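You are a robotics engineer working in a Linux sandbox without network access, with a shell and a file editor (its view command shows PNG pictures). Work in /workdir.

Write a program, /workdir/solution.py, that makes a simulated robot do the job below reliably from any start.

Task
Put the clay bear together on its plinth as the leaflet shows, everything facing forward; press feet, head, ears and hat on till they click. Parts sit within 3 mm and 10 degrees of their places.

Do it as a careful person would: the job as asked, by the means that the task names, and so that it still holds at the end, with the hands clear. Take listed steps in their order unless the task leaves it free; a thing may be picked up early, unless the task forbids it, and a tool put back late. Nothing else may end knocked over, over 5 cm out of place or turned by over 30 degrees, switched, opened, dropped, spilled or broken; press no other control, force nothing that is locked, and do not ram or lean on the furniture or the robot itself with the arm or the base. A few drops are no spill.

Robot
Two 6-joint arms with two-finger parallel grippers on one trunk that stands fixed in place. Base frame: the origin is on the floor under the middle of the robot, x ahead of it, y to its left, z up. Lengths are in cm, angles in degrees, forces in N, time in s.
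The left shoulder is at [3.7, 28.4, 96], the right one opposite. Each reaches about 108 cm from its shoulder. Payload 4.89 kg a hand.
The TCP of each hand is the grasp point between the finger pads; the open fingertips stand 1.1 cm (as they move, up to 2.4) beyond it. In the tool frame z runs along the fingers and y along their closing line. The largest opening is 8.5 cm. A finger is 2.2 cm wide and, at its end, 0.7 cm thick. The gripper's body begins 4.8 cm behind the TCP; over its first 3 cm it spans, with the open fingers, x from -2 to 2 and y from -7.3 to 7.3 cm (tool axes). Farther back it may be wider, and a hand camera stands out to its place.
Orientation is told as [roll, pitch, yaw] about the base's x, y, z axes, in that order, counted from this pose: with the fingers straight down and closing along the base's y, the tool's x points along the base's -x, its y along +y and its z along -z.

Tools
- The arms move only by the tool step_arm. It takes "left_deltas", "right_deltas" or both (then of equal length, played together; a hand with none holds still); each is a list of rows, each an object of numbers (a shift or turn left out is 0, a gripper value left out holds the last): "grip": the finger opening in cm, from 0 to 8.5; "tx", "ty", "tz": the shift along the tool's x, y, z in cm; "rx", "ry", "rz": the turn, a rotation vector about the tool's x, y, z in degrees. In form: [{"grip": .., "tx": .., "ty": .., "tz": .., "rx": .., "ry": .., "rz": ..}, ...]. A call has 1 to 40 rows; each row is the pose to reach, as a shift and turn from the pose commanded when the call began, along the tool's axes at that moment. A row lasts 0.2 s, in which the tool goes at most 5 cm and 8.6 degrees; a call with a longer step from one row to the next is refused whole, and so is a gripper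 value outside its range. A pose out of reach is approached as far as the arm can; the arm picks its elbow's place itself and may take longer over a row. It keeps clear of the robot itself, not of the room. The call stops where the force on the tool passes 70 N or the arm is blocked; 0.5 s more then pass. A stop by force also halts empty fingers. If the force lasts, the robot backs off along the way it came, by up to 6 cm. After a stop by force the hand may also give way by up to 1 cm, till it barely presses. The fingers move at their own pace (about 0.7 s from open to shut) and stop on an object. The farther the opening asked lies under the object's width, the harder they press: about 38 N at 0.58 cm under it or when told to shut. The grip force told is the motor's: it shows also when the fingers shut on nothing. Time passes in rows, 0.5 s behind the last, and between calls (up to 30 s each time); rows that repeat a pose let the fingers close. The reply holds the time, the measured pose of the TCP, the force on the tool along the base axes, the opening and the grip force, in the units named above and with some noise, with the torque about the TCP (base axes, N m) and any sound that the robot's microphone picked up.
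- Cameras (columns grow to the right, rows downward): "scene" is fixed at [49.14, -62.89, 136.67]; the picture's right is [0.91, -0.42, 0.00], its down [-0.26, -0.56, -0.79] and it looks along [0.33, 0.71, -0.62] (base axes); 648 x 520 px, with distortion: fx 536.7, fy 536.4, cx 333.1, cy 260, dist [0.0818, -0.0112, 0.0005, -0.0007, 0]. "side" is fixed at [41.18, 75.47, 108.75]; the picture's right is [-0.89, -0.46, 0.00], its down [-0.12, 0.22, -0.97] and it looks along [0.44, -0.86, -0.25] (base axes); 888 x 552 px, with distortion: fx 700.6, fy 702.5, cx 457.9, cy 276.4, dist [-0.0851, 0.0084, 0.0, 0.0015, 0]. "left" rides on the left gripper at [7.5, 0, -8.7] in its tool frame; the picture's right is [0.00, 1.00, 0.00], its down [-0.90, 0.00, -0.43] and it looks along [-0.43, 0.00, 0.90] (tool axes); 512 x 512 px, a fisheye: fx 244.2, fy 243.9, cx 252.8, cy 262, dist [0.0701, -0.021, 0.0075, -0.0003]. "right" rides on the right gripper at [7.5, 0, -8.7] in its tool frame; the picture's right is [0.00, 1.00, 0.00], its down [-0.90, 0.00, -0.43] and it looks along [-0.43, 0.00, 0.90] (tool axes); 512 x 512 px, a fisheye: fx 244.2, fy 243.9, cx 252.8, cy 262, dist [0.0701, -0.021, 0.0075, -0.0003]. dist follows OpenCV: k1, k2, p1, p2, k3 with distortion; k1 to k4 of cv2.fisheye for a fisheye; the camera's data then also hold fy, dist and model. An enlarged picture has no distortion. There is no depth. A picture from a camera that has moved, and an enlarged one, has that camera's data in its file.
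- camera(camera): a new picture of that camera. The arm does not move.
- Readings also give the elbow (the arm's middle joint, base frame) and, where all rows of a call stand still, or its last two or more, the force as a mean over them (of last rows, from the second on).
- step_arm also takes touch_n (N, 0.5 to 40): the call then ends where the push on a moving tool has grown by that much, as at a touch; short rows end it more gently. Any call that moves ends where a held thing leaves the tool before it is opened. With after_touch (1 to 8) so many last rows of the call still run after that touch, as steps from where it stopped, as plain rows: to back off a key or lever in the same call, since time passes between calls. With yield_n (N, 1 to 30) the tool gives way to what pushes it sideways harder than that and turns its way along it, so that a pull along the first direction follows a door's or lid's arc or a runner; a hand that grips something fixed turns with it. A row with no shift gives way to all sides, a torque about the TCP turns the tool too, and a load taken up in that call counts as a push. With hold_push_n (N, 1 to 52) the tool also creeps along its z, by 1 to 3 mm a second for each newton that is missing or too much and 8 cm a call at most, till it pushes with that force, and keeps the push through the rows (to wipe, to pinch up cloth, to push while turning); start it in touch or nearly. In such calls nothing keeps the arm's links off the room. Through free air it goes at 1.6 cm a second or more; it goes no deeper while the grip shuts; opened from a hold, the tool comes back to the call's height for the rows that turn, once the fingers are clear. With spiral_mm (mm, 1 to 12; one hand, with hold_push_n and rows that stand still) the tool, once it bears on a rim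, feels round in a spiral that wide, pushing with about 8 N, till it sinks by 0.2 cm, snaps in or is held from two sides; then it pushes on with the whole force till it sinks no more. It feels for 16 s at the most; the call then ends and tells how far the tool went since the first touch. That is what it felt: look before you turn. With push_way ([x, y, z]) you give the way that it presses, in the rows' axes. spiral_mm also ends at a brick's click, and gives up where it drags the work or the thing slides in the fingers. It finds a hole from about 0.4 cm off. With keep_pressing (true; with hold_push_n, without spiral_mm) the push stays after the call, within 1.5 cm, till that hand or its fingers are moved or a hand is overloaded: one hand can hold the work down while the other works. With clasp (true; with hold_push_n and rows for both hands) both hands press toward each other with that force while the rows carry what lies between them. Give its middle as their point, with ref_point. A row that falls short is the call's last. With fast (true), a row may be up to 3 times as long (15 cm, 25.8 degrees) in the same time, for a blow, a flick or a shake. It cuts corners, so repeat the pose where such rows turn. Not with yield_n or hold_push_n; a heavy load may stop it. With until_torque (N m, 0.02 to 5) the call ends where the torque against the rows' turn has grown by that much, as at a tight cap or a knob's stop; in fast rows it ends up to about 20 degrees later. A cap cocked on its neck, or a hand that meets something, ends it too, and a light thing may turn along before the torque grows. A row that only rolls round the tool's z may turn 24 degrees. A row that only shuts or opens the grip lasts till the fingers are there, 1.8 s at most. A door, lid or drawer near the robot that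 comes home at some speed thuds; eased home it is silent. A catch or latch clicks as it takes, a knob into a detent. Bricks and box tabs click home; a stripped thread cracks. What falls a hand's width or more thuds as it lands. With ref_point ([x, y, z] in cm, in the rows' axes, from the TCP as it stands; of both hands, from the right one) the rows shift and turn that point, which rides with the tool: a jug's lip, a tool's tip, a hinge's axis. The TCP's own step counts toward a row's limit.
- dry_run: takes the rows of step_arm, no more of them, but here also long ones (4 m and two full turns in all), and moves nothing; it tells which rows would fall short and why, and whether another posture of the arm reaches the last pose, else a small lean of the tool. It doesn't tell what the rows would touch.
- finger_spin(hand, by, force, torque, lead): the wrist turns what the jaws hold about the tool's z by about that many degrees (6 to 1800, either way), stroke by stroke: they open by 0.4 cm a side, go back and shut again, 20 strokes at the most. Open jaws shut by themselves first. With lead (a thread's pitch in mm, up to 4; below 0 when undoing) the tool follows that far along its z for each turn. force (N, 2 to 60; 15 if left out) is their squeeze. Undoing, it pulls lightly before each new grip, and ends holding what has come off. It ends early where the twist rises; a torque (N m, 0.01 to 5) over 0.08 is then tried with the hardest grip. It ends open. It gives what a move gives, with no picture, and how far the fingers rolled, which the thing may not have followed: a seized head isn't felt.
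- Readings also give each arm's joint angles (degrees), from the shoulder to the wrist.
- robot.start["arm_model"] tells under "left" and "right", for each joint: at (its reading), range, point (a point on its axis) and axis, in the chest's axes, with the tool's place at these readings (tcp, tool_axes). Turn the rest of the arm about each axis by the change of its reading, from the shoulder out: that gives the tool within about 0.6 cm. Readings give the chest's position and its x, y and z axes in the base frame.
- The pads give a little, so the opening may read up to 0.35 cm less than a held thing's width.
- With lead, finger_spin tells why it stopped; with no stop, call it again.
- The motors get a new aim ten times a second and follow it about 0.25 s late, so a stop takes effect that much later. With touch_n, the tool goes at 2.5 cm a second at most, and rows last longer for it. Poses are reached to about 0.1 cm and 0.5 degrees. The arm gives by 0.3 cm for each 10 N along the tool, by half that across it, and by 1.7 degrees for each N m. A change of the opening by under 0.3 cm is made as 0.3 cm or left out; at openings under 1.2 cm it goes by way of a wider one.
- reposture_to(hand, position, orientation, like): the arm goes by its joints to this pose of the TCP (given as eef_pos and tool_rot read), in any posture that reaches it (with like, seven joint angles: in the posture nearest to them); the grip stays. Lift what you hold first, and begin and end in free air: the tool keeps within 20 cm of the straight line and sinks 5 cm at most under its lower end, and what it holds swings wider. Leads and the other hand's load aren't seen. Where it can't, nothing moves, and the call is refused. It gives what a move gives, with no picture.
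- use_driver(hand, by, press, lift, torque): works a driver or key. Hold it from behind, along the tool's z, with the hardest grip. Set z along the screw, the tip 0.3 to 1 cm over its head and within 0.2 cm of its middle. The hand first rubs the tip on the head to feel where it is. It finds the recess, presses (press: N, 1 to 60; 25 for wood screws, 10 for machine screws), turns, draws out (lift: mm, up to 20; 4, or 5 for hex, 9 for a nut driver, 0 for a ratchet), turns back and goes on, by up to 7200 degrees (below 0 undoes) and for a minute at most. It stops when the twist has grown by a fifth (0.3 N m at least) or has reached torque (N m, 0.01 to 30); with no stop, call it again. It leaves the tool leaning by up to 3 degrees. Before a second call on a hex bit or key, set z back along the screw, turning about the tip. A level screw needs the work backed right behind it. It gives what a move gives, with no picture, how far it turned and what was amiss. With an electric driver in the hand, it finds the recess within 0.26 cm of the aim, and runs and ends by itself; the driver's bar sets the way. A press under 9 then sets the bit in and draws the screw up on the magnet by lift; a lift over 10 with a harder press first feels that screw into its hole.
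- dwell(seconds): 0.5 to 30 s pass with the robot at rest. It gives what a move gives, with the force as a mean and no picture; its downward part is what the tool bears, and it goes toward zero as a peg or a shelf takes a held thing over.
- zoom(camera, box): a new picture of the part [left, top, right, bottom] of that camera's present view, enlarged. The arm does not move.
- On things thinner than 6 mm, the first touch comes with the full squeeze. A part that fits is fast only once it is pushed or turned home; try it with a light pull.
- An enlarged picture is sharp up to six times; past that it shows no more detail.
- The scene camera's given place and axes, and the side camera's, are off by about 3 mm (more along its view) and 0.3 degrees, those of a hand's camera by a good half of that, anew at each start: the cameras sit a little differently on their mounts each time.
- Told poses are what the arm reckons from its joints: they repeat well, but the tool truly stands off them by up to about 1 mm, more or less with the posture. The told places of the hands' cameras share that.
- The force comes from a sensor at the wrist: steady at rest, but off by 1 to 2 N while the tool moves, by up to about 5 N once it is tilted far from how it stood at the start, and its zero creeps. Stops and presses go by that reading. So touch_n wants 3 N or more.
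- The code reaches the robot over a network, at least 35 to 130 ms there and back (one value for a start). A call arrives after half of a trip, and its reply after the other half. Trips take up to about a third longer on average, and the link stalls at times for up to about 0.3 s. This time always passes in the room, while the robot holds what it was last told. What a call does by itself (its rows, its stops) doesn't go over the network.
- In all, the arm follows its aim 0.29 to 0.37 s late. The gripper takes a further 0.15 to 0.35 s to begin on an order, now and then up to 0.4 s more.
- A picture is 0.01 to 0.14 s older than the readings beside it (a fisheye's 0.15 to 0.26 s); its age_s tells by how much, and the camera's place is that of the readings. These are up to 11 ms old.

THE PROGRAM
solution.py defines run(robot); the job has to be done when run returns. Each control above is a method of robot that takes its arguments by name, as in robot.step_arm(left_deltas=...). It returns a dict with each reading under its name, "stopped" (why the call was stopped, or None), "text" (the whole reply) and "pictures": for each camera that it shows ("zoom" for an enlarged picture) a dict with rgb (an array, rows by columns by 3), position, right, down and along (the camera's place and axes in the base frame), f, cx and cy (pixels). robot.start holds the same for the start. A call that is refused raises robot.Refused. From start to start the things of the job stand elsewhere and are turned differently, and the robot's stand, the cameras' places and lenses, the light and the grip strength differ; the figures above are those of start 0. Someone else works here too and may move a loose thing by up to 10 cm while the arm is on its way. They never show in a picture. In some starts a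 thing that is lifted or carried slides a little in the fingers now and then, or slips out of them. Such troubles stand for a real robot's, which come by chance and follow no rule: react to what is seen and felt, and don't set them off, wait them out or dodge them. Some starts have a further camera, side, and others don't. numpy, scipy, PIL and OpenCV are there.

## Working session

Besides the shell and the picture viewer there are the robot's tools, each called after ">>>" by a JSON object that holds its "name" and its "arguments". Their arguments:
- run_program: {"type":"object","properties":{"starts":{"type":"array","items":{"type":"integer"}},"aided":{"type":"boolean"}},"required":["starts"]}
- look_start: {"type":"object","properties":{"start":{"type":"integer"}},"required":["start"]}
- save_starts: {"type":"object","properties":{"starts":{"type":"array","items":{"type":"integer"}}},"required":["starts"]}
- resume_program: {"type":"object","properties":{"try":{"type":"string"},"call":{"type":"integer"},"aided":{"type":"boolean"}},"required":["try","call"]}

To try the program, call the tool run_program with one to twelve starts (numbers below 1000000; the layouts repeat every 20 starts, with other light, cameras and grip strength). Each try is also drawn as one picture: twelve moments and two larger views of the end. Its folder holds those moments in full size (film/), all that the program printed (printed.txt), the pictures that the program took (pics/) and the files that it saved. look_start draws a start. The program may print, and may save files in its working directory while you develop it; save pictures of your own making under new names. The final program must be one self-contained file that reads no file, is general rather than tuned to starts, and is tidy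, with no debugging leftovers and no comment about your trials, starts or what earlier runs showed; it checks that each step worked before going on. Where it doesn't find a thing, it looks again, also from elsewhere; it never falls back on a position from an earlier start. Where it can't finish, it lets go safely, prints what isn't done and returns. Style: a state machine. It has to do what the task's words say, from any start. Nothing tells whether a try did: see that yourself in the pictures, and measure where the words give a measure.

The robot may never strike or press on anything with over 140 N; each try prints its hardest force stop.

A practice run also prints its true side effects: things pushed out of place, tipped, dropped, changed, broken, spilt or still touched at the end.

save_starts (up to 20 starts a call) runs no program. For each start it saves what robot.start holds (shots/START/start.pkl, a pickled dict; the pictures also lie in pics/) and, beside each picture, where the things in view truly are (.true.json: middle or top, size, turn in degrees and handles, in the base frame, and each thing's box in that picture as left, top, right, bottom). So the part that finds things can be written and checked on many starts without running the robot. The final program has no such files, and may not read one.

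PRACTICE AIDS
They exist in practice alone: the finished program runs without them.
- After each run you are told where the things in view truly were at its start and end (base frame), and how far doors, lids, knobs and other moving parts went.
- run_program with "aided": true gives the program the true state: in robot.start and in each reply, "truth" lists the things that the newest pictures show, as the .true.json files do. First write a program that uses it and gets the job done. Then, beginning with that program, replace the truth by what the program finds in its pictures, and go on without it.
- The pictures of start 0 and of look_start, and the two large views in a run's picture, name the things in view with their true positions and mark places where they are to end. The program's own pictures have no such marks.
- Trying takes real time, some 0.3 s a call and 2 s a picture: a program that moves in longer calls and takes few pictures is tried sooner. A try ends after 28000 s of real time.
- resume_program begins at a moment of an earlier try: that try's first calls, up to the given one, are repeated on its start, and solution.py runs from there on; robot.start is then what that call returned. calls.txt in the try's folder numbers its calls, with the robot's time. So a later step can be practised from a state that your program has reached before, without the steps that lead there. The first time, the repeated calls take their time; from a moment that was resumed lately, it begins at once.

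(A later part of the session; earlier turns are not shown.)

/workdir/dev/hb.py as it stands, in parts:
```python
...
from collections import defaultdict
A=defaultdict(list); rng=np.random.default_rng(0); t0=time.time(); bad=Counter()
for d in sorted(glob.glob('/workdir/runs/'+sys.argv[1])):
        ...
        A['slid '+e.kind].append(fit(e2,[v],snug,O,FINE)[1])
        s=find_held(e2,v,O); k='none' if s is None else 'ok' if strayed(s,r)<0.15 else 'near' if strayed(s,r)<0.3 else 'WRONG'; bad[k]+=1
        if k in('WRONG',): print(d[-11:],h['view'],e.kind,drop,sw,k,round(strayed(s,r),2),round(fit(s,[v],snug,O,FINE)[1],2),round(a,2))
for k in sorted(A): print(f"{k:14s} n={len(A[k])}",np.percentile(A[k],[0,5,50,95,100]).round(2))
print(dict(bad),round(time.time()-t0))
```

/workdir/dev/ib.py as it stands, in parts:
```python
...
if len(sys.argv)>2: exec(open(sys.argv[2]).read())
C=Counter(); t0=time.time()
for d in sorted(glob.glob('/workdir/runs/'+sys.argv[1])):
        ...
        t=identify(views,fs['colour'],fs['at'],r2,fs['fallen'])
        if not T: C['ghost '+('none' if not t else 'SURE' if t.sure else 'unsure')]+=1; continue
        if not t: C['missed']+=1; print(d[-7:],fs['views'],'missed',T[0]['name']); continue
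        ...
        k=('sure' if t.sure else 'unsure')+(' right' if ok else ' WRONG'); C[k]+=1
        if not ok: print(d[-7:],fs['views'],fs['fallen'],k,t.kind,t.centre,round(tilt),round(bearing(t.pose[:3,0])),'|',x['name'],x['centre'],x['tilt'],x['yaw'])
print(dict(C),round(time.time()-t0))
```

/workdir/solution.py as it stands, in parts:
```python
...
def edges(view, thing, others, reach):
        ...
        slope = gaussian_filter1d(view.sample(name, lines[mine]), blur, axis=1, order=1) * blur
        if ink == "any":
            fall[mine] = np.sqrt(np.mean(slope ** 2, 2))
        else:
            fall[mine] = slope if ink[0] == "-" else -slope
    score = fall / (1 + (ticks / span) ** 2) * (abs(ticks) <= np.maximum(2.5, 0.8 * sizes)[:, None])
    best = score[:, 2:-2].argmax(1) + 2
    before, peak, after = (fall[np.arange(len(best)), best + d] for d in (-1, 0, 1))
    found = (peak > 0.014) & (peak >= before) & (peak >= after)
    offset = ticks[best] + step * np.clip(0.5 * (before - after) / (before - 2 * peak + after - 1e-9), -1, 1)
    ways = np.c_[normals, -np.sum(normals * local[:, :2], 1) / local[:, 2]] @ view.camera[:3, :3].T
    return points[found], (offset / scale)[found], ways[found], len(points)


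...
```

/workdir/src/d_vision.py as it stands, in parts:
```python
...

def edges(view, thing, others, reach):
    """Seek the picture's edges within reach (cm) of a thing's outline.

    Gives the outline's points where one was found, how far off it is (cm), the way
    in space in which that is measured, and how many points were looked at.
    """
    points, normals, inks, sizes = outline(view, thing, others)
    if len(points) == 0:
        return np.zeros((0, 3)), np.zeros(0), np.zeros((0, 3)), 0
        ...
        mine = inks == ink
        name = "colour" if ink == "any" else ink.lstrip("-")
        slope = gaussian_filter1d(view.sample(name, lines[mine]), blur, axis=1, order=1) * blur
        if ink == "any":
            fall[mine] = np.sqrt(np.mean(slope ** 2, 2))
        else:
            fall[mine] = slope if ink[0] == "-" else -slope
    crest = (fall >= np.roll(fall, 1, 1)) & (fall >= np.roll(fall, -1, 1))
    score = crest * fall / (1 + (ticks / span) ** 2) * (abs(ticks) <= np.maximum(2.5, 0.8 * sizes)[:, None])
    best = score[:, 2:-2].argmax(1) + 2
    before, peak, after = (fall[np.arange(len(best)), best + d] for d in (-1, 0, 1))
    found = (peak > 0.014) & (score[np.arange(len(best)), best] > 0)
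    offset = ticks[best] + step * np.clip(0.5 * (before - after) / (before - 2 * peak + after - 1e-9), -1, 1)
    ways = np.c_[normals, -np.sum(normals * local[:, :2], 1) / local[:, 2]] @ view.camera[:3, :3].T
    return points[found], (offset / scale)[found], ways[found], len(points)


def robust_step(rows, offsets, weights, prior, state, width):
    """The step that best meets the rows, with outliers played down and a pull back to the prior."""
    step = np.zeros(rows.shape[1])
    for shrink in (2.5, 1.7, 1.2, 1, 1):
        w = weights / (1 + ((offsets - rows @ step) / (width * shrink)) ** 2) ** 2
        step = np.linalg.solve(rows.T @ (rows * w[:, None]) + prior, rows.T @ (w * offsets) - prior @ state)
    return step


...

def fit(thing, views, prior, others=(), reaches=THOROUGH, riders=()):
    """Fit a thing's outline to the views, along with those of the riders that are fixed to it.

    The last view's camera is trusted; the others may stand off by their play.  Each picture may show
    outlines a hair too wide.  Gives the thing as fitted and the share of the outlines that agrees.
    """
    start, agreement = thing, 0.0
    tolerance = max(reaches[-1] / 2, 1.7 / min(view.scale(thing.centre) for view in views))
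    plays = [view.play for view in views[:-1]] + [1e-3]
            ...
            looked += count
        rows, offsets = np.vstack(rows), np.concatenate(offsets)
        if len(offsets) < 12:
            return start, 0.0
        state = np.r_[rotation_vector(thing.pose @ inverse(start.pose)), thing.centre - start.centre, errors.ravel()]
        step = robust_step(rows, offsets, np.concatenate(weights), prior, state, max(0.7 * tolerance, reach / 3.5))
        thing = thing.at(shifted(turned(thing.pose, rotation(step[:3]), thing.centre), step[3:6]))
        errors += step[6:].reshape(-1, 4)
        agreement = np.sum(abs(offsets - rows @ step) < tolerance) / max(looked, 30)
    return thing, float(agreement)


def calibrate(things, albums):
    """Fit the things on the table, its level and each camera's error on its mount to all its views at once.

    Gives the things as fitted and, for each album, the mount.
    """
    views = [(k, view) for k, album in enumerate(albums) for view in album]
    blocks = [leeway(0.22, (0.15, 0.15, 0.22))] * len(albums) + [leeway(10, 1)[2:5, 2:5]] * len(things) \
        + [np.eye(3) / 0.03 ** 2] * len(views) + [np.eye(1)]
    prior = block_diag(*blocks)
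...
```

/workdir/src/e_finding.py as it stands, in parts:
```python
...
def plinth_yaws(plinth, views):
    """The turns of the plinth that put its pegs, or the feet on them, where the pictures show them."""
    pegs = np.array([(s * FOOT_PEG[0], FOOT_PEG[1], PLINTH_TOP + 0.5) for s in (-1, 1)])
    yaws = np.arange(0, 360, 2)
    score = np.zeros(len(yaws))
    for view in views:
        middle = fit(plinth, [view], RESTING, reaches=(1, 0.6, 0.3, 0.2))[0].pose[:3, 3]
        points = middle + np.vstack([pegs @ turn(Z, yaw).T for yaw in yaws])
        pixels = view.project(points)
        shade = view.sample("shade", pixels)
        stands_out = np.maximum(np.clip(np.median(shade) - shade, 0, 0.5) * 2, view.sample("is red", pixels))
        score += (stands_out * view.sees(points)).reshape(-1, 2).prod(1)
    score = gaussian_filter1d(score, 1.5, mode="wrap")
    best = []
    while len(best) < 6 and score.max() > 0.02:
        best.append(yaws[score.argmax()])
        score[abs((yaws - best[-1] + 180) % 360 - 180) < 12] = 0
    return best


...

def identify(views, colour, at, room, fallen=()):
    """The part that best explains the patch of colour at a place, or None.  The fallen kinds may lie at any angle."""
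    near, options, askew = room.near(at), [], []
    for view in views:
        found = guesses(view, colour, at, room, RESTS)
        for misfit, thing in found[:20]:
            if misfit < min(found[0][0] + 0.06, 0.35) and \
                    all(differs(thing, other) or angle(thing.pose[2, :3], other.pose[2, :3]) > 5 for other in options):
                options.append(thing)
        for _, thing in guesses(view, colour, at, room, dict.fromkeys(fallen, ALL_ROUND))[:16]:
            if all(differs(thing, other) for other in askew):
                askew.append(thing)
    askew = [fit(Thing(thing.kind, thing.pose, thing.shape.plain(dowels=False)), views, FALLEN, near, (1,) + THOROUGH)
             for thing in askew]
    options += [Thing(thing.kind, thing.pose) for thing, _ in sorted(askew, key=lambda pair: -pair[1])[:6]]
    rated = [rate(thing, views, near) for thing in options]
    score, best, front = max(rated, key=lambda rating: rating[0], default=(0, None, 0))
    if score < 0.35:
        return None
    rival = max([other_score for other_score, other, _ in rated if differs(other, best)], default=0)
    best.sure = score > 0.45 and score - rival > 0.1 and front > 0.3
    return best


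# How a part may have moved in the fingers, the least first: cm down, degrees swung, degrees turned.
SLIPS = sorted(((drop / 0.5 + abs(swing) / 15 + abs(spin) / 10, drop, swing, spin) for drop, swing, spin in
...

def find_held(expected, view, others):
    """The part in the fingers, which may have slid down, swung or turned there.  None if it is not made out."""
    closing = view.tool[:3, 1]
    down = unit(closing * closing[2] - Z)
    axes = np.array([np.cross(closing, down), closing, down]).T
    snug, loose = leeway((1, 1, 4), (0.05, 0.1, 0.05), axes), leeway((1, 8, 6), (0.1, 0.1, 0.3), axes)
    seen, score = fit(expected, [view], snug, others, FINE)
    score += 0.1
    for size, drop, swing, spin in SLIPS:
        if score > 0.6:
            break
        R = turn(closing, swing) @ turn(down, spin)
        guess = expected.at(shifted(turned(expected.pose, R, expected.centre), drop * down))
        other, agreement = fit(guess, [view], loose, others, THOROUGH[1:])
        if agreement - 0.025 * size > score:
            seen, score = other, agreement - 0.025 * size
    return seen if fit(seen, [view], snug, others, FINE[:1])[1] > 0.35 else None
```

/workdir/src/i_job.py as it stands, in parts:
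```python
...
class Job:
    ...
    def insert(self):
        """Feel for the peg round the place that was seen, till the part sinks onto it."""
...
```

```bash
cd /workdir && export OMP_NUM_THREADS=1 && cat > /tmp/p/old.py <<'E'
s=open('/workdir/src/d_vision.py').read(); s=s[s.index('def edges'):s.index('def robust_step')]
exec(s.replace('crest * fall','fall').replace("(score[np.arange(len(best)), best] > 0)","(peak >= before) & (peak >= after)"))
E
python3 dev/hb.py "012_start2[0-4]*" /tmp/p/old.py | grep -v "^rough\|^slid"; sed -n '/^def strayed/,/^$/p' src/*.py; grep -h "searched" runs/01[12]*/log.txt | cut -c1-150
```

```text
012_start20 30 foot 1.6 0 WRONG 0.31 0.68 0.76
012_start20 32 foot 1.0 0 WRONG 0.53 0.61 0.65
012_start20 99 ear 1.6 0 WRONG 0.38 0.6 0.64
012_start20 104 hat plain 0.46 0.43
012_start21 92 ear 0.5 12 WRONG 0.32 0.71 0.73
012_start21 105 ear plain 1.12 0.63
012_start21 110 ear 0.5 -20 WRONG 0.58 0.51 0.78
012_start21 112 ear 0.25 12 WRONG 0.79 0.54 0.92
012_start21 129 hat 1.0 0 WRONG 0.82 0.58 0.81
012_start22 89 ear 1.0 0 WRONG 0.4 0.74 0.66
012_start22 99 ear 0.5 -20 WRONG 0.78 0.69 0.83
012_start22 104 hat 0.5 -20 WRONG 0.43 0.68 0.72
012_start23 43 body 0.25 -20 WRONG 0.35 0.25 0.15
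012_start23 71 collar plain 0.12 0.48
012_start24 37 foot 1.6 0 WRONG 0.41 0.64 0.69
012_start24 91 ear 1.6 0 WRONG 0.33 0.7 0.73
right arm      n=20 [0.51 0.55 0.6  0.66 0.73]
right body     n=13 [0.15 0.22 0.49 0.6  0.64]
right collar   n=12 [0.38 0.44 0.5  0.59 0.59]
right ear      n=35 [0.51 0.54 0.71 0.81 0.92]
right foot     n=21 [0.57 0.65 0.76 0.86 0.88]
right hat      n=15 [0.35 0.41 0.57 0.75 0.81]
right head     n=10 [0.47 0.5  0.6  0.65 0.67]
{'WRONG': 13, 'ok': 81, 'near': 32} 41
def strayed(a, b):
    """How far apart two poses of a part are, with 20 degrees counting as a cm."""
    return length(a.centre - b.centre) + twist(a.pose, b.pose) / 20

      searched: best #33 feel_hold foot v[36] a=0.00 d=[0.0, 0.0, 0.0] r=[0.0, 0.0, 0.0] yaw -90.0 ERR [0.42, 0.03, -0.79] y-92t0 net [0.0, 0.0, 0.0]
      searched: best #55 feel_hold foot v[45] a=0.80 d=[0.01, -0.03, 0.18] r=[-0.3, 5.0, 0.2] yaw -90.2 ERR [-0.02, -0.04, -0.3] y-94t0 net [0.01, -0.
      searched: best #75 feel_hold foot v[46] a=0.50 d=[-0.03, 0.01, -0.11] r=[-0.1, -3.6, 0.2] yaw -90.0 ERR [0.02, -0.04, -0.16] y-94t10 net [-0.03,
      searched: best #98 feel_hold foot v[47] a=0.68 d=[0.03, -0.02, -0.04] r=[0.0, 1.2, -0.0] yaw -90.1 ERR [-0.15, 0.04, -0.5] y-94t1 net [0.0, 0.0,
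      searched: best #117 feel_hold foot v[52] a=0.62 d=[0.01, -0.01, 0.05] r=[0.2, 2.3, 0.3] yaw -89.8 ERR [-0.05, 0.03, -0.13] y-90t0 net [0.01, -0.
      searched: best #151 feel_hold body v[57] a=0.45 d=[-0.02, 0.0, -0.41] r=[0.0, 1.3, -0.1] yaw -90.2 ERR [0.06, -0.05, -0.09] y-90t0 net [-0.01, -
      searched: best #196 feel_hold arm v[68] a=0.38 d=[0.01, -0.01, -0.06] r=[0.3, -0.6, -0.0] yaw -89.2 ERR [-0.04, -0.01, -0.05] y-90t1 net [-0.02,
      searched: best #227 feel_hold collar v[73] a=0.34 d=[0.01, 0.01, -0.08] r=[0.0, 10.4, 0.3] yaw -89.9 ERR [0.03, 0.03, -0.01] y-90t0 net [0.01, 0
      searched: best #247 feel_hold collar v[74] a=0.43 d=[0.01, -0.01, -0.07] r=[0.1, -16.3, -0.1] yaw -89.2 ERR [0.06, -0.0, -0.08] y-89t0 net [0.01
      searched: best #272 feel_hold head v[78] a=0.55 d=[0.04, -0.0, -0.06] r=[-0.4, -14.6, 0.0] yaw -89.9 ERR [-0.02, -0.02, -0.01] y-90t1 net [0.01,
      searched: best #289 feel_hold head v[79] a=0.52 d=[0.03, -0.0, -0.04] r=[0.2, -0.0, -0.2] yaw -89.4 ERR [0.01, 0.02, -0.05] y-90t0 net [0.0, -0.
      searched: best #323 feel_hold ear v[87] a=0.48 d=[0.0, -0.0, -0.02] r=[-0.2, 1.7, 0.2] yaw -89.7 ERR [0.02, -0.09, -0.13] y-90t0 net [-0.0, -0.0
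      searched: best #386 feel_hold hat v[105] a=0.51 d=[-0.07, -0.01, -0.44] r=[0.3, -12.7, 0.0] yaw -89.3 ERR [-0.03, 0.01, -0.01] y-81t0 net [0.02,
      searched: best #410 feel_hold hat v[106] a=0.44 d=[-0.04, -0.01, -0.44] r=[0.3, 17.2, -0.0] yaw -89.8 ERR [0.07, -0.25, -0.45] y-82t0 net [0.0, 
      searched: best #21 feel_hold foot v[30] a=0.56 d=[-0.01, 0.01, 0.07] r=[-0.0, 16.7, -0.0] yaw -89.9 ERR [0.05, 0.13, -0.14] y-90t0 net [0.01, 0.
      searched: best #79 feel_hold arm v[45] a=0.59 d=[-0.01, 0.01, 0.05] r=[0.2, 12.6, -0.0] yaw -88.9 ERR [-0.04, -0.0, 0.03] y91t0 net [-0.01, 0.01
      searched: best #114 feel_hold arm v[51] a=0.59 d=[0.08, -0.0, -0.12] r=[0.2, 14.7, 0.1] yaw -89.9 ERR [0.04, 0.08, 0.01] y-90t0 net [0.0, -0.01,
      searched: best #143 feel_hold collar v[56] a=0.44 d=[0.04, -0.01, -0.07] r=[0.2, -1.9, 0.1] yaw -90.0 ERR [0.13, 0.04, -0.05] y-90t0 net [0.02, 
      searched: best #241 feel_hold hat v[87] a=0.48 d=[-0.01, 0.02, -0.0] r=[0.4, -13.8, -0.0] yaw -91.1 ERR [0.06, 0.02, -0.01] y-78t1 net [0.01, 0.
      searched: best #44 feel_hold foot v[44] a=0.55 d=[-0.03, -0.0, -0.41] r=[0.1, -11.7, 0.1] yaw -90.1 ERR [-0.0, -0.05, -0.05] y-90t0 net [0.01, -
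      searched: best #86 feel_hold arm v[54] a=0.56 d=[0.0, 0.01, -0.41] r=[0.1, 0.9, 0.0] yaw -89.8 ERR [0.03, -0.01, -0.07] y90t0 net [0.0, 0.01, -0
      searched: best #118 feel_hold arm v[60] a=0.56 d=[0.03, -0.0, -0.05] r=[-0.0, -14.7, 0.2] yaw -89.9 ERR [0.0, 0.04, -0.04] y-91t1 net [0.0, -0.0
      searched: best #147 feel_hold collar v[65] a=0.26 d=[-0.04, 0.0, 0.08] r=[-0.0, 10.2, 0.1] yaw -90.3 ERR [0.12, 0.04, -0.1] y-90t0 net [0.02, -0
      searched: best #165 feel_hold collar v[66] a=0.44 d=[0.02, -0.01, -0.06] r=[-0.0, -2.0, -0.1] yaw -89.0 ERR [0.07, -0.0, 0.03] y-89t0 net [0.02,
      searched: best #196 feel_hold head v[71] a=0.47 d=[0.04, 0.0, -0.04] r=[-0.0, -14.7, 0.2] yaw -89.7 ERR [-0.05, 0.06, 0.02] y-90t1 net [0.02, 0.
      searched: best #268 feel_hold hat v[91] a=0.63 d=[-0.16, 0.01, -0.43] r=[-0.0, -15.2, -0.0] yaw 110.4 ERR [0.07, 0.07, -0.03] y145t102 net [0.03
      searched: best #280 feel_hold hat v[94] a=0.53 d=[0.0, -0.02, 0.05] r=[0.1, 0.8, 0.0] yaw -88.8 ERR [0.02, -0.13, -0.09] y-72t1 net [0.02, -0.02
      searched: best #27 feel_hold foot v[33] a=0.58 d=[-0.04, 0.0, -0.31] r=[-0.2, 1.1, 0.0] yaw -89.8 ERR [0.04, -0.04, -0.26] y-90t1 net [-0.0, 0.0
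      searched: best #56 feel_hold foot v[38] a=0.62 d=[-0.05, -0.01, -0.27] r=[-0.1, 0.9, 0.3] yaw -89.8 ERR [0.09, 0.01, -0.31] y-90t0 net [-0.04, -
      searched: best #115 feel_hold arm v[54] a=0.46 d=[0.05, -0.01, -0.05] r=[0.1, 0.5, -0.0] yaw -89.5 ERR [0.06, -0.04, -0.08] y-90t1 net [0.01, -0
      searched: best #153 feel_hold collar v[61] a=0.38 d=[0.06, -0.04, 0.01] r=[0.0, -15.0, 0.2] yaw -90.7 ERR [-0.09, -0.02, -0.12] y-91t0 net [0.05
      searched: best #171 feel_hold collar v[62] a=0.61 d=[0.02, 0.0, -0.04] r=[0.1, 14.7, 0.1] yaw -90.9 ERR [-0.09, -0.06, -0.08] y-91t0 net [0.02, 
      searched: best #213 feel_hold ear v[74] a=0.67 d=[0.01, 0.01, 0.01] r=[-0.3, -0.9, 0.2] yaw -90.3 ERR [-0.0, -0.17, -0.17] y-91t0 net [0.01, 0.0
      searched: best #278 feel_hold hat v[92] a=0.48 d=[-0.02, 0.0, 0.02] r=[-0.1, -14.1, 0.0] yaw -90.0 ERR [-0.05, -0.13, -0.12] y-90t1 net [0.0, 0.
      searched: best #24 feel_hold foot v[30] a=0.59 d=[-0.03, 0.01, -0.07] r=[-0.0, -1.1, 0.1] yaw -90.4 ERR [-0.11, -0.04, -0.6] y-93t0 net [-0.13, 
      searched: best #44 feel_hold foot v[31] a=0.59 d=[-0.02, -0.0, -0.49] r=[-0.1, -6.2, 0.1] yaw -91.0 ERR [0.08, 0.01, -0.42] y-94t16 net [-0.01, 
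      searched: best #72 feel_hold foot v[36] a=0.65 d=[-0.03, -0.01, -0.05] r=[0.2, -2.3, -0.1] yaw -91.1 ERR [-0.14, -0.0, -0.63] y-93t0 net [-0.13,
      searched: best #87 feel_hold foot v[37] a=0.54 d=[0.02, 0.0, -0.17] r=[-0.1, -0.9, 0.2] yaw -91.2 ERR [0.04, 0.02, -0.45] y-93t17 net [0.0, -0.0
      searched: best #106 feel_hold foot v[38] a=0.61 d=[-0.0, 0.01, -0.11] r=[-0.1, -4.3, 0.2] yaw -90.1 ERR [0.07, -0.02, -0.51] y-91t17 net [-0.0, 
      searched: best #126 feel_hold foot v[40] a=0.56 d=[0.03, 0.01, 0.03] r=[0.0, 5.0, 0.1] yaw -90.8 ERR [-0.03, -0.0, -0.49] y-92t7 net [-0.01, 0.0
      searched: best #150 feel_hold body v[44] a=0.48 d=[0.04, -0.05, -0.0] r=[-0.0, -0.2, 0.3] yaw -90.7 ERR [-0.05, -0.12, -0.19] y-91t0 net [0.02, 
      searched: best #169 feel_hold body v[45] a=0.53 d=[0.01, 0.0, -0.02] r=[0.2, 0.1, 0.0] yaw -90.6 ERR [-0.04, -0.07, -0.18] y-91t0 net [0.0, 0.0,
      searched: best #201 feel_hold arm v[49] a=0.53 d=[-0.08, 0.01, -0.33] r=[0.1, -14.3, -0.2] yaw -90.4 ERR [0.08, -0.09, -0.37] y90t0 net [0.0, 0.
      searched: best #249 feel_hold collar v[61] a=0.21 d=[0.02, -0.01, -0.03] r=[0.2, 0.6, 0.0] yaw -90.0 ERR [0.01, -0.18, -0.18] y-100t0 net [0.01,
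      searched: best #268 feel_hold collar v[62] a=0.27 d=[0.03, -0.02, -0.02] r=[0.0, -1.1, 0.1] yaw -90.0 ERR [-0.02, -0.17, -0.24] y-100t1 net [-0.
      searched: best #287 feel_hold collar v[63] a=0.19 d=[0.03, 0.02, -0.02] r=[0.1, 0.3, 0.0] yaw -90.0 ERR [0.05, -0.1, -0.17] y-101t1 net [0.0, 0.
      searched: best #304 feel_hold collar v[64] a=0.29 d=[0.03, 0.02, 0.01] r=[0.1, -1.1, 0.1] yaw -90.1 ERR [0.05, -0.1, -0.21] y-101t1 net [0.01, 0
      searched: best #324 feel_hold collar v[68] a=0.42 d=[0.03, -0.0, -0.06] r=[0.1, -1.2, -0.0] yaw -89.9 ERR [-0.06, -0.06, -0.18] y-90t0 net [0.0,
      searched: best #343 feel_hold collar v[69] a=0.53 d=[0.04, 0.01, -0.04] r=[0.2, -0.6, -0.0] yaw -89.6 ERR [0.02, -0.07, -0.25] y-89t1 net [0.04,
      searched: best #439 feel_hold hat v[98] a=0.43 d=[-0.04, -0.01, -0.34] r=[0.1, 0.7, -0.0] yaw -90.1 ERR [-0.1, -0.09, -0.28] y-98t0 net [0.01, -
      searched: best #23 feel_hold foot v[30] a=0.55 d=[-0.02, -0.01, 0.07] r=[0.1, 1.1, 0.0] yaw -90.2 ERR [0.08, 0.04, -0.13] y-90t1 net [-0.0, -0.0
      searched: best #54 feel_hold foot v[34] a=0.59 d=[-0.01, -0.0, 0.03] r=[0.2, 0.8, -0.1] yaw -90.0 ERR [-0.14, 0.01, -0.53] y-89t0 net [-0.12, -0
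      searched: best #69 feel_hold foot v[35] a=0.65 d=[0.02, 0.0, -0.16] r=[0.1, -5.6, -0.4] yaw -90.7 ERR [-0.15, -0.02, -0.41] y-90t14 net [0.02, 0
      searched: best #144 feel_hold arm v[53] a=0.56 d=[0.01, 0.01, -0.36] r=[0.1, 0.9, -0.0] yaw -90.4 ERR [0.01, 0.06, -0.15] y90t1 net [-0.01, 0.0,
      searched: best #171 feel_hold collar v[58] a=0.41 d=[0.01, -0.01, -0.11] r=[0.2, -15.0, 0.3] yaw -90.1 ERR [0.06, -0.03, 0.04] y-90t0 net [-0.03
      searched: best #25 feel_hold foot v[31] a=0.59 d=[-0.05, -0.01, -0.29] r=[-0.0, 1.3, 0.1] yaw -90.8 ERR [0.2, -0.01, -0.21] y-91t0 net [-0.05, -
      searched: best #51 feel_hold foot v[35] a=0.67 d=[0.05, -0.0, 0.07] r=[0.2, 3.6, -0.7] yaw -89.5 ERR [0.08, -0.11, -0.23] y-86t3 net [0.03, 0.0,
      searched: best #69 feel_hold foot v[36] a=0.42 d=[-0.08, 0.01, -0.29] r=[0.2, -2.0, -0.2] yaw -90.3 ERR [0.04, -0.15, -0.28] y-86t2 net [-0.04, 
      searched: best #97 feel_hold body v[40] a=0.18 d=[-0.0, -0.01, -0.01] r=[-0.0, 2.6, -0.1] yaw -89.8 ERR [0.09, 0.27, 1.76] y-90t0 net [0.0, 0.0,
      searched: best #114 feel_hold body v[41] a=0.25 d=[0.01, 0.0, -0.05] r=[0.2, 3.6, -0.3] yaw -89.6 ERR [0.07, 0.26, 1.7] y-90t0 net [0.0, 0.0, 0.
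      searched: best #125 feel_hold body v[44] a=0.39 d=[0.02, -0.01, 0.01] r=[-0.0, -0.2, 0.0] yaw -89.9 ERR [0.01, -0.09, -0.18] y-90t0 net [0.01, -
      searched: best #160 feel_hold arm v[50] a=0.52 d=[0.07, 0.0, -0.09] r=[0.2, 14.2, 0.1] yaw -90.2 ERR [0.03, 0.03, -0.03] y90t1 net [0.0, 0.0, -0
      searched: best #209 feel_hold collar v[61] a=0.40 d=[0.02, -0.02, -0.0] r=[0.1, -0.7, 0.3] yaw -90.4 ERR [0.12, -0.06, -0.16] y-90t0 net [0.01, 
      searched: best #229 feel_hold collar v[62] a=0.48 d=[0.01, 0.01, -0.01] r=[0.1, 13.9, -0.1] yaw -89.9 ERR [0.14, -0.02, -0.11] y-90t1 net [-0.0,
      searched: best #253 feel_hold head v[66] a=0.53 d=[0.01, -0.04, 0.41] r=[0.1, 1.9, 0.6] yaw -90.8 ERR [-0.13, 0.06, -0.05] y-91t1 net [0.01, -0.
      searched: best #277 feel_hold head v[67] a=0.59 d=[-0.02, 0.01, -0.29] r=[0.1, -4.0, 0.2] yaw -90.9 ERR [-0.06, 0.04, -0.17] y-91t1 net [-0.01, 
      searched: best #318 feel_hold ear v[77] a=0.58 d=[-0.06, -0.03, -0.28] r=[0.5, -1.1, -0.3] yaw -90.0 ERR [-0.05, -0.17, -0.22] y-86t1 net [-0.01
      searched: best #333 feel_hold ear v[78] a=0.47 d=[0.0, 0.03, -0.02] r=[0.2, 2.9, -0.1] yaw -90.3 ERR [-0.04, -0.06, -0.14] y-86t4 net [0.0, 0.02
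      searched: best #365 feel_hold ear v[85] a=0.41 d=[0.01, -0.01, -0.02] r=[0.1, 6.0, 0.0] yaw 175.0 ERR [0.1, -0.24, -0.15] y-175t91 net [0.02, -0
      searched: best #408 feel_hold hat v[94] a=0.55 d=[-0.13, 0.02, -0.4] r=[0.0, -17.1, 0.2] yaw -72.5 ERR [-0.15, -0.06, -0.15] y-13t103 net [0.1, 
      searched: best #426 feel_hold hat v[97] a=0.55 d=[-0.05, -0.01, -0.32] r=[0.4, -0.0, 0.0] yaw -89.7 ERR [0.02, 0.08, -0.08] y-91t1 net [0.0, -0.
      searched: best #446 feel_hold hat v[98] a=0.46 d=[-0.04, -0.0, -0.37] r=[0.4, 0.8, 0.0] yaw -89.2 ERR [0.02, 0.1, -0.07] y-91t0 net [-0.01, -0.0
      searched: best #24 feel_hold foot v[40] a=0.32 d=[0.01, -0.03, 0.0] r=[-0.0, -4.9, 0.1] yaw -90.5 ERR [0.18, -0.13, -0.44] y-99t1 net [0.02, 0.0
      searched: best #38 feel_hold foot v[41] a=0.35 d=[0.06, -0.06, 0.25] r=[0.1, -1.8, 0.4] yaw -90.9 ERR [0.0, -0.06, -0.28] y-99t0 net [0.0, 0.0, 
      searched: best #71 feel_hold foot v[46] a=0.26 d=[-0.09, -0.04, -0.25] r=[-0.0, -1.8, -0.1] yaw -89.8 ERR [0.11, -0.05, -0.18] y-84t3 net [0.02,
      searched: best #91 feel_hold body v[50] a=0.52 d=[0.01, -0.02, 0.0] r=[-0.0, -0.8, 0.2] yaw -90.1 ERR [-0.09, -0.13, 0.0] y-90t0 net [0.01, -0.0
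      searched: best #110 feel_hold body v[51] a=0.45 d=[0.02, -0.02, -0.01] r=[0.1, 1.2, -0.0] yaw -90.0 ERR [-0.06, -0.11, 0.0] y-90t0 net [0.02, -0
      searched: best #141 feel_hold arm v[56] a=0.49 d=[0.01, -0.02, -0.03] r=[0.1, 14.3, 0.2] yaw -90.6 ERR [-0.0, -0.15, 0.03] y89t1 net [-0.01, -0.
      searched: best #184 feel_hold arm v[61] a=0.00 d=[0.0, 0.0, 0.0] r=[0.0, 0.0, 0.0] yaw -90.3 ERR [-0.09, 0.29, -0.71] y-89t0 net [0.0, 0.0, 0.0]
      searched: best #190 feel_hold arm v[62] a=0.66 d=[-0.03, -0.02, 0.09] r=[-0.1, -0.7, -0.1] yaw -89.5 ERR [-0.01, -0.16, -0.13] y-89t0 net [-0.03
      searched: best #221 feel_hold collar v[67] a=0.38 d=[0.03, -0.03, -0.02] r=[0.2, 13.1, 0.2] yaw -89.8 ERR [0.18, -0.09, -0.1] y-90t0 net [0.01, 
      searched: best #239 feel_hold collar v[68] a=0.38 d=[0.06, -0.02, -0.06] r=[0.2, -0.8, 0.0] yaw -89.5 ERR [0.11, -0.05, -0.01] y-89t0 net [0.0, 
      searched: best #264 feel_hold head v[72] a=0.47 d=[0.03, 0.05, -0.06] r=[-0.3, -0.1, -0.4] yaw -89.1 ERR [-0.0, 0.03, 0.03] y-89t1 net [0.0, 0.0
      searched: best #283 feel_hold head v[73] a=0.43 d=[0.09, 0.0, -0.09] r=[0.2, 0.2, -0.6] yaw -89.0 ERR [-0.0, -0.04, 0.02] y-89t0 net [-0.0, 0.02
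      searched: best #317 feel_hold ear v[81] a=0.67 d=[-0.02, -0.01, -0.21] r=[-0.3, -0.7, 0.3] yaw -89.9 ERR [-0.08, -0.21, -0.18] y-93t0 net [-0.02
      searched: best #376 feel_hold hat v[96] a=0.53 d=[-0.01, 0.01, -0.22] r=[0.1, 15.5, -0.0] yaw -89.0 ERR [-0.06, 0.1, -0.15] y-71t0 net [0.0, 0.0
      searched: best #392 feel_hold hat v[97] a=0.50 d=[-0.0, 0.01, 0.03] r=[0.1, -14.1, 0.0] yaw -89.1 ERR [-0.01, 0.02, -0.04] y-71t0 net [0.02, 0.0
      searched: best #28 feel_hold foot v[44] a=0.56 d=[-0.03, -0.01, -0.31] r=[-0.0, 1.3, 0.3] yaw -90.5 ERR [0.06, 0.1, 0.01] y-90t0 net [0.0, -0.01
      searched: best #62 feel_hold body v[53] a=0.52 d=[-0.02, -0.01, 0.05] r=[0.2, 0.9, -0.0] yaw -90.3 ERR [0.04, -0.07, 0.03] y-90t0 net [-0.02, -0
      searched: best #81 feel_hold body v[54] a=0.39 d=[-0.0, -0.02, -0.03] r=[-0.1, 1.4, 0.1] yaw -90.0 ERR [-0.01, -0.13, -0.02] y-90t1 net [0.0, -0
      searched: best #110 feel_hold arm v[61] a=0.57 d=[0.02, -0.02, -0.07] r=[0.1, 1.5, -0.2] yaw -90.1 ERR [-0.01, 0.06, 0.06] y90t1 net [-0.0, -0.0
      searched: best #131 feel_hold arm v[62] a=0.58 d=[0.06, 0.01, -0.13] r=[0.5, 14.8, -0.1] yaw -90.0 ERR [0.04, 0.15, 0.14] y90t0 net [-0.01, -0.0
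      searched: best #160 feel_hold arm v[67] a=0.53 d=[0.01, 0.01, 0.0] r=[0.1, 2.0, -0.3] yaw -90.1 ERR [-0.1, 0.24, 0.01] y-89t1 net [0.0, 0.01, -0
      searched: best #187 feel_hold arm v[68] a=0.49 d=[-0.19, -0.02, -0.36] r=[0.0, -12.0, -0.0] yaw -89.9 ERR [-0.04, 0.19, 0.04] y-89t0 net [0.02, 
      searched: best #210 feel_hold collar v[73] a=0.43 d=[0.04, -0.0, 0.01] r=[0.1, -1.4, 0.0] yaw -89.1 ERR [0.07, 0.05, -0.02] y-89t0 net [0.02, -0
      searched: best #230 feel_hold collar v[74] a=0.47 d=[0.04, 0.01, -0.03] r=[0.3, 13.4, 0.2] yaw -90.0 ERR [0.06, 0.05, 0.03] y-90t0 net [0.04, 0.
      searched: best #260 feel_hold head v[79] a=0.46 d=[0.08, -0.03, 0.03] r=[-0.0, 10.8, -0.5] yaw -88.8 ERR [-0.04, 0.23, 0.08] y-89t0 net [0.01, -
      searched: best #293 feel_hold ear v[86] a=0.48 d=[-0.05, -0.01, -0.29] r=[-0.0, 0.8, 0.1] yaw -89.8 ERR [-0.02, -0.21, -0.07] y-95t0 net [0.02, 
      searched: best #324 feel_hold ear v[94] a=0.52 d=[-0.0, 0.04, -0.02] r=[-0.2, 0.6, 0.2] yaw -88.7 ERR [-0.09, 0.18, -0.02] y-90t1 net [-0.02, 0.
      searched: best #368 feel_hold hat v[99] a=0.74 d=[-0.38, -0.04, -0.88] r=[0.0, -15.3, 0.1] yaw 20.3 ERR [0.02, 0.02, 0.14] y80t103 net [-0.01, -
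      searched: best #383 feel_hold hat v[103] a=0.45 d=[-0.02, -0.01, -0.01] r=[-0.4, -13.6, 0.0] yaw -89.8 ERR [0.03, -0.01, 0.08] y-76t0 net [0.0, 
      searched: best #27 feel_hold foot v[32] a=0.56 d=[-0.05, -0.01, -0.29] r=[-0.1, 1.1, 0.5] yaw -91.2 ERR [0.08, -0.08, -0.26] y-91t0 net [0.0, 0.
      searched: best #58 feel_hold foot v[37] a=0.62 d=[-0.07, -0.03, -0.4] r=[-0.1, -13.1, 0.2] yaw -89.9 ERR [0.02, 0.02, -0.11] y-90t0 net [-0.06, 
      searched: best #133 feel_hold collar v[59] a=0.43 d=[0.02, -0.02, 0.0] r=[0.2, -1.4, 0.3] yaw -89.9 ERR [0.05, -0.02, -0.12] y-90t0 net [0.02, -
      searched: best #172 feel_hold head v[64] a=0.53 d=[0.0, -0.03, 0.41] r=[-0.0, -0.1, 0.7] yaw -89.6 ERR [-0.05, 0.04, -0.09] y-90t1 net [0.01, -0
      searched: best #200 feel_hold ear v[73] a=0.58 d=[0.03, -0.0, -0.03] r=[-0.4, 7.0, 0.4] yaw -89.4 ERR [0.01, -0.02, -0.08] y-97t0 net [-0.0, -0.
      searched: best #261 feel_hold hat v[89] a=0.57 d=[-0.04, -0.02, -0.29] r=[-0.1, 1.5, 0.0] yaw -88.8 ERR [-0.12, -0.08, -0.17] y-86t0 net [-0.04,
      searched: best #278 feel_hold hat v[90] a=0.44 d=[-0.02, 0.01, 0.03] r=[0.3, -14.7, 0.0] yaw -88.4 ERR [-0.02, -0.07, -0.25] y-86t2 net [0.0, 0.
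      searched 23: net [-0.0, -0.01, 0.01] [-0.0, -0.0, 0.0] yaw -90 ERR [0.02, -0.33, -0.01] y-90t0 best 0.38
      searched 23: net [-0.0, -0.01, -0.0] [-0.0, 0.0, 0.0] yaw -90 ERR [0.0, -0.3, -0.03] y-90t0 best 0.36
      searched 23: net [0.08, -0.01, -0.04] [0.0, -1.0, 0.0] yaw -90 ERR [0.03, -0.02, 0.05] y-90t0 best 0.51
      searched 23: net [0.04, -0.01, -0.04] [0.0, 0.0, 0.0] yaw -90 ERR [-0.06, -0.01, 0.05] y-90t0 best 0.62
      searched 23: net [0.06, -0.01, 0.09] [-0.0, -7.0, -0.0] yaw -104 ERR [-0.3, 0.09, -0.23] y-78t102 best 0.41
      searched 23: net [0.02, -0.03, -0.0] [-0.0, 1.0, -0.0] yaw -91 ERR [-0.06, -0.04, -0.02] y-66t0 best 0.59
      searched 23: net [-0.0, 0.0, 0.19] [-0.0, 1.0, -5.0] yaw -85 ERR [-0.01, -0.07, -0.15] y-85t0 best 0.50
      searched 23: net [0.01, -0.0, -0.02] [0.0, 0.0, 0.0] yaw -90 ERR [0.04, -0.1, -0.16] y-90t1 best 0.51
      searched 23: net [0.0, -0.06, 0.0] [-0.0, -0.0, 3.0] yaw -93 ERR [-0.05, -0.02, -0.07] y-96t1 best 0.52
      searched 5: net [-0.06, 0.01, -0.26] [-0.0, 8.0, 0.0] yaw -91 ERR [-0.02, -0.14, -0.2] y-91t0 best 0.67
      searched 23: net [-0.06, -0.01, -0.3] [1.0, 23.0, -2.0] yaw -87 ERR [-0.05, -0.21, -0.15] y-90t0 best 0.63
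      searched 23: net [0.01, -0.01, -0.05] [0.0, -1.0, 1.0] yaw -91 ERR [0.1, 0.06, -0.07] y-91t0 best 0.54
      searched 23: net [0.04, 0.04, 0.03] [-0.0, 0.0, -1.0] yaw -90 ERR [0.03, -0.07, 0.27] y-97t0 best 0.29
      searched 23: net [-0.05, -0.02, 0.28] [0.0, -0.0, 8.0] yaw -98 ERR [-0.0, -0.05, 0.0] y-98t1 best 0.59
      searched 23: net [-0.06, -0.02, 0.27] [0.0, -0.0, 8.0] yaw -98 ERR [0.01, -0.07, -0.02] y-98t1 best 0.59
      searched 23: net [0.04, 0.03, -0.05] [0.0, -3.0, 0.0] yaw -90 ERR [0.12, 0.02, 0.01] y-90t3 best 0.48
      searched 23: net [0.01, 0.03, 0.01] [-0.0, -0.0, 5.0] yaw -95 ERR [0.08, -0.03, 0.08] y-96t1 best 0.39
      searched 23: net [0.05, -0.02, -0.06] [0.0, 0.0, 0.0] yaw -90 ERR [0.09, -0.1, -0.03] y-91t1 best 0.57
      searched 23: net [0.0, 0.0, -0.01] [0.0, -0.0, 0.0] yaw -91 ERR [-0.01, -0.04, 0.03] y-91t0 best 0.55
      searched 23: net [-0.01, 0.0, -0.02] [-0.0, -1.0, -0.0] yaw -133 ERR [-0.07, 0.14, 0.01] y7t102 best 0.55
      searched 23: net [0.04, 0.02, 0.02] [-0.0, 1.0, 0.0] yaw -91 ERR [0.04, -0.14, -0.04] y-108t0 best 0.43
      searched 23: net [-0.0, 0.01, -0.01] [-0.0, 0.0, 0.0] yaw -92 ERR [0.06, -0.12, -0.08] y-109t1 best 0.46
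      searched 23: net [0.02, 0.01, 0.0] [-0.0, -1.0, 0.0] yaw -90 ERR [0.1, -0.06, -0.16] y-90t0 best 0.51
      searched 23: net [0.01, 0.01, -0.01] [-0.0, -0.0, -0.0] yaw -90 ERR [0.03, -0.04, -0.11] y-90t1 best 0.53
      searched 23: net [-0.02, 0.05, -0.02] [-0.0, 0.0, -0.0] yaw -90 ERR [-0.0, 0.04, -0.06] y-90t0 best 0.48
      searched 23: net [0.0, -0.02, 0.0] [0.0, 0.0, 0.0] yaw -90 ERR [0.05, 0.04, 0.02] y-90t0 best 0.49
      searched 23: net [-0.0, 0.02, -0.02] [-0.0, 0.0, 0.0] yaw -91 ERR [0.0, -0.01, -0.01] y-90t0 best 0.57
      searched 23: net [-0.0, -0.0, 0.0] [-0.0, -0.0, 0.0] yaw -90 ERR [-0.01, -0.07, -0.02] y-90t0 best 0.47
      searched 23: net [0.0, 0.01, -0.0] [0.0, -0.0, -0.0] yaw -90 ERR [0.01, -0.04, -0.02] y-90t0 best 0.43
      searched 23: net [-0.01, -0.01, -0.02] [-0.0, 0.0, -0.0] yaw -89 ERR [-0.04, 0.01, -0.11] y90t0 best 0.50
      searched 23: net [0.03, 0.0, -0.0] [-0.0, -1.0, -0.0] yaw -89 ERR [0.03, -0.03, -0.1] y-89t0 best 0.53
      searched 23: net [0.02, -0.0, 0.0] [-0.0, 1.0, 0.0] yaw -90 ERR [0.04, -0.13, -0.21] y-90t0 best 0.44
      searched 23: net [0.01, -0.0, -0.01] [0.0, 0.0, 0.0] yaw -90 ERR [0.0, -0.09, -0.18] y-90t1 best 0.51
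      searched 23: net [0.0, -0.01, -0.01] [-0.0, 0.0, -1.0] yaw -89 ERR [0.0, 0.1, -0.18] y-90t1 best 0.57
      searched 23: net [0.0, 0.01, -0.0] [-0.0, -0.0, -0.0] yaw -90 ERR [0.07, 0.0, -0.15] y-90t0 best 0.48
      searched 23: net [0.01, 0.0, 0.0] [0.0, -0.0, -0.0] yaw -90 ERR [0.02, -0.02, -0.11] y-90t1 best 0.54
      searched 2: net [0.05, 0.01, -0.07] [-0.0, 0.0, -0.0] yaw -90 ERR [0.01, -0.01, -0.08] y-91t1 best 0.62
      searched 23: net [0.02, 0.0, -0.01] [-0.0, 0.0, -0.0] yaw -90 ERR [0.01, -0.01, -0.13] y-91t0 best 0.57
      searched 23: net [0.02, -0.0, -0.03] [0.0, -2.0, 0.0] yaw -174 ERR [0.02, 0.09, -0.14] y-143t102 best 0.57
      searched 23: net [0.02, -0.02, 0.01] [-0.0, 0.0, 0.0] yaw -91 ERR [-0.05, -0.01, -0.19] y-72t0 best 0.59
      searched 23: net [0.0, -0.0, -0.01] [-0.0, -0.0, -0.0] yaw -90 ERR [-0.04, -0.04, -0.15] y-90t0 best 0.55
      searched 23: net [0.04, -0.0, -0.05] [0.0, -0.0, -0.0] yaw -90 ERR [-0.07, -0.03, -0.09] y-90t0 best 0.55
      searched 23: net [0.0, 0.0, -0.01] [0.0, 0.0, 0.0] yaw -90 ERR [-0.04, -0.03, -0.13] y-90t1 best 0.47
      searched 23: net [0.02, -0.01, -0.01] [0.0, -0.0, -0.0] yaw -90 ERR [0.01, -0.04, -0.09] y-90t1 best 0.47
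      searched 23: net [-0.04, -0.06, -0.03] [0.0, -0.0, 1.0] yaw -91 ERR [-0.05, 0.03, -0.02] y-91t0 best 0.47
      searched 23: net [0.08, -0.01, -0.01] [-0.0, -2.0, -0.0] yaw -89 ERR [0.02, 0.02, -0.17] y-90t1 best 0.57
      searched 23: net [0.0, -0.01, -0.0] [0.0, 0.0, 0.0] yaw -89 ERR [0.01, -0.1, -0.12] y-101t1 best 0.55
```

```bash
cd /workdir && export OMP_NUM_THREADS=1 && sed -i 's/^print(dict(bad),round/print(dict(bad),"mean",np.mean(S).round(3),round/; s/bad=Counter()/bad=Counter(); S=[]/; s/; bad\[k\]+=1/; bad[k]+=1; S.append(min(1,strayed(s,r)) if s else 1)/' dev/hb.py
mk(){ cat > /tmp/p/$1.py <<E
s=open('/workdir/src/d_vision.py').read(); s=s[s.index('def fit('):s.index('def calibrate')]
exec(s.replace("np.sum(abs(offsets - rows @ step) < tolerance)","$2"))
s=open('/workdir/src/e_finding.py').read(); s=s[s.index('def find_held'):]
exec(s.replace('score > 0.6','score > $3').replace('> 0.35 else','> 0.4 else'))
E
}
mk g1 "np.sum(np.clip(1 - ((offsets - rows @ step) / tolerance) ** 2, 0, 1))" 0.8
mk g2 "np.sum(np.clip(1 - abs(offsets - rows @ step) / (1.5 * tolerance), 0, 1))" 0.8
run(){ echo == $1; python3 dev/hb.py "012_start2[0-4]*" /tmp/p/$1.py | grep "^right\|plain\|^{"; python3 dev/ib.py "014*" /tmp/p/$1.py | tail -1; }
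(run g1; python3 dev/hb.py "012_start2[0-4]*" /tmp/p/old.py | tail -1) > /tmp/o1 & run g2 > /tmp/o2; wait; cat /tmp/o1 /tmp/o2
```

```text
== g1
012_start20 104 hat plain 0.19 0.57
012_start21 87 ear plain 0.55 0.71
012_start21 105 ear plain 1.37 0.72
012_start23 43 body plain 0.89 0.39
012_start23 71 collar plain 0.11 0.61
right arm      n=20 [0.62 0.65 0.7  0.76 0.76]
right body     n=13 [0.39 0.52 0.71 0.79 0.81]
right collar   n=12 [0.52 0.57 0.7  0.75 0.77]
right ear      n=35 [0.62 0.66 0.8  0.88 0.94]
right foot     n=21 [0.71 0.73 0.83 0.91 0.93]
right hat      n=15 [0.46 0.47 0.67 0.84 0.87]
right head     n=10 [0.77 0.78 0.82 0.88 0.88]
{'near': 42, 'WRONG': 9, 'ok': 75} mean 0.143 55
{'sure right': 145, 'unsure WRONG': 2, 'unsure right': 6, 'ghost none': 29, 'ghost unsure': 13, 'ghost SURE': 2} 32
{'WRONG': 13, 'ok': 81, 'near': 32} mean 0.156 35
== g2
012_start20 104 hat plain 0.4 0.54
012_start21 87 ear plain 0.55 0.67
012_start21 105 ear plain 1.37 0.67
012_start23 43 body plain 0.89 0.38
012_start23 71 collar plain 0.11 0.59
right arm      n=20 [0.58 0.61 0.67 0.71 0.74]
right body     n=13 [0.38 0.51 0.69 0.76 0.78]
right collar   n=12 [0.5  0.55 0.66 0.72 0.75]
right ear      n=35 [0.59 0.64 0.76 0.83 0.88]
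right foot     n=21 [0.66 0.7  0.78 0.86 0.86]
right hat      n=15 [0.45 0.46 0.63 0.8  0.83]
right head     n=10 [0.74 0.74 0.77 0.83 0.83]
{'WRONG': 9, 'ok': 74, 'near': 43} mean 0.143 66
{'sure right': 145, 'unsure WRONG': 2, 'unsure right': 6, 'ghost none': 29, 'ghost unsure': 14, 'ghost SURE': 1} 34
```

```bash
cd /workdir && export OMP_NUM_THREADS=1 && python3 - <<'E'
import sys; sys.path.insert(0,'/workdir/dev'); from ed import F
F('d').rep("np.sum(abs(offsets - rows @ step) < tolerance) / max(looked, 30)","np.sum(np.clip(1 - ((offsets - rows @ step) / tolerance) ** 2, 0, 1)) / max(looked, 30)")
F('e').rep('score > 0.6:\n            break','score > 0.8:\n            break').rep('[1] > 0.35 else None','[1] > 0.45 else None')
E
cat > /tmp/p/sc.py <<'E'
s=open('/workdir/src/e_finding.py').read(); s=s[s.index('def identify('):s.index('# How a part may')]
exec(s.replace("    return best","    best.info=(score,score-rival,front); return best"))
E
sed -i 's/        if not T: C\[/        if t and hasattr(t,"info") and not T: print("ghost",d[-7:],fs["views"],fs["fallen"],t.kind,t.centre,np.round(t.info,2))\n        if not T: C[/; s/        if not ok: print/        if ok and hasattr(t,"info"): I.append(t.info)\n        if not ok: print/; s/^C=Counter()/I=[]; C=Counter()/' dev/ib.py; echo 'if I: print(np.percentile(I,[0,2,10,50],axis=0).T.round(2))' >> dev/ib.py
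python3 dev/fb.py "01[24]_start?[0-5]*" > /tmp/o1 & python3 dev/ib.py "014*" /tmp/p/sc.py > /tmp/o2; wait; cat /tmp/o1 /tmp/o2
```

```text
align/fit_figure/0.08            n= 180 right [0.64 0.68 0.72 0.8 ]  beside [0.05 0.09 0.14 0.15] 
align/fit_figure/0.2             n= 180 right [0.68 0.7  0.77 0.84]  beside [0.07 0.11 0.14 0.23] 
align/track/0.08                 n=  88 right [0.69 0.71 0.74 0.84]  beside [0.04 0.09 0.14 0.24] 
approach/approach/0.08           n= 136 right [0.   0.58 0.69 0.82]  beside [0.02 0.11 0.14 0.18] err [0.085 0.156 8.55 ]
calibrate/<genexpr>/0.08         n=  54 right [0.71 0.72 0.77 0.84]  beside [0.09 0.21 0.25 0.27] 
grasp/<genexpr>/0.08             n= 248 right [0.32 0.45 0.53 0.68]  beside [0.03 0.14 0.27 0.67] 
insert/fit_figure/0.08           n=  19 right [0.42 0.47 0.57 0.77]  beside [0.05 0.09 0.17 0.17] 
insert/fit_figure/0.2            n=  19 right [0.66 0.68 0.78 0.87]  beside [0.11 0.19 0.22 0.23] 
insert/track/0.08                n=  19 right [0. 0. 0. 0.]  beside [0.   0.29 0.47 0.55] 
inspect/<genexpr>/0.08           n= 170 right [0.12 0.75 0.79 0.86]  beside [0.09 0.27 0.73 0.8 ] 
inspect/fit_figure/0.08          n=  85 right [0.44 0.48 0.53 0.71]  beside [0.04 0.07 0.13 0.15] 
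inspect/fit_figure/0.2           n=  85 right [0.49 0.65 0.77 0.85]  beside [0.07 0.11 0.15 0.17] 
inspect/track/0.08               n=  42 right [0.62 0.7  0.78 0.85]  beside [0.05 0.15 0.21 0.25] 
review/<genexpr>/0.08            n= 112 right [0.64 0.65 0.76 0.88]  beside [0.2  0.45 0.66 0.8 ] 
review/fit_figure/0.08           n=   8 right [0.73 0.74 0.76 0.78]  beside [0.09 0.11 0.11 0.12] 
review/fit_figure/0.2            n=   8 right [0.77 0.77 0.79 0.81]  beside [0.09 0.11 0.13 0.13] 
survey/find_figure/0.3           n=  42 right [0.62 0.62 0.64 0.69]  beside [0.29 0.44 0.57 0.61] 
survey/fit_figure/0.12           n= 270 right [0.22 0.24 0.29 0.64]  beside [0.06 0.12 0.17 0.4 ] 
227
start32 [6] [] unsure WRONG head [ 55.378 -26.084  76.115] 1 20 | bear head [55.2, -26.0, 76.1] 0 -160.0
start32 [6] [] unsure WRONG head [ 55.141 -26.06   76.072] 1 20 | bear head [55.2, -26.0, 76.1] 0 -160.0
ghost start38 [52] [] ear [ 51.505 -25.818  74.086] [0.85 0.03 1.  ]
ghost start38 [52, 53] [] ear [ 51.505 -25.818  74.086] [0.65 0.02 1.  ]
ghost start38 [52, 53] ['body'] ear [ 51.505 -25.818  74.086] [0.65 0.02 1.  ]
ghost start38 [52, 53, 54] [] ear [ 51.505 -25.818  74.086] [0.65 0.01 1.  ]
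ghost start38 [52, 53, 54] ['body'] ear [ 51.505 -25.818  74.086] [0.65 0.01 1.  ]
ghost start38 [64, 65] [] ear [44.878  5.616 74.087] [0.61 0.01 1.  ]
ghost start38 [70] [] ear [ 44.737 -30.185  74.081] [0.83 0.03 1.  ]
ghost start38 [70, 71] [] ear [ 44.737 -30.185  74.081] [0.64 0.01 1.  ]
ghost start38 [70, 71] ['body'] ear [ 44.737 -30.185  74.081] [0.64 0.01 1.  ]
ghost start38 [70, 71, 72] [] ear [ 44.737 -30.185  74.081] [0.64 0.01 1.  ]
ghost start38 [70, 71, 72] ['body'] ear [ 44.737 -30.185  74.081] [0.64 0.01 1.  ]
ghost start38 [71, 72, 73] [] ear [ 38.691 -30.574  74.393] [0.47 0.13 1.  ]
ghost start38 [71, 72, 73] ['body'] ear [ 38.691 -30.574  74.393] [0.47 0.11 1.  ]
ghost start38 [80, 81] [] ear [59.046  4.74  74.084] [0.56 0.02 1.  ]
ghost start38 [99] [] ear [ 50.137 -36.325  74.086] [0.84 0.   1.  ]
{'sure right': 145, 'unsure WRONG': 2, 'unsure right': 6, 'ghost none': 29, 'ghost unsure': 13, 'ghost SURE': 2} 39
[[0.79 0.83 0.91 1.04]
 [0.06 0.14 0.2  0.43]
 [0.   0.35 0.95 1.  ]]
```

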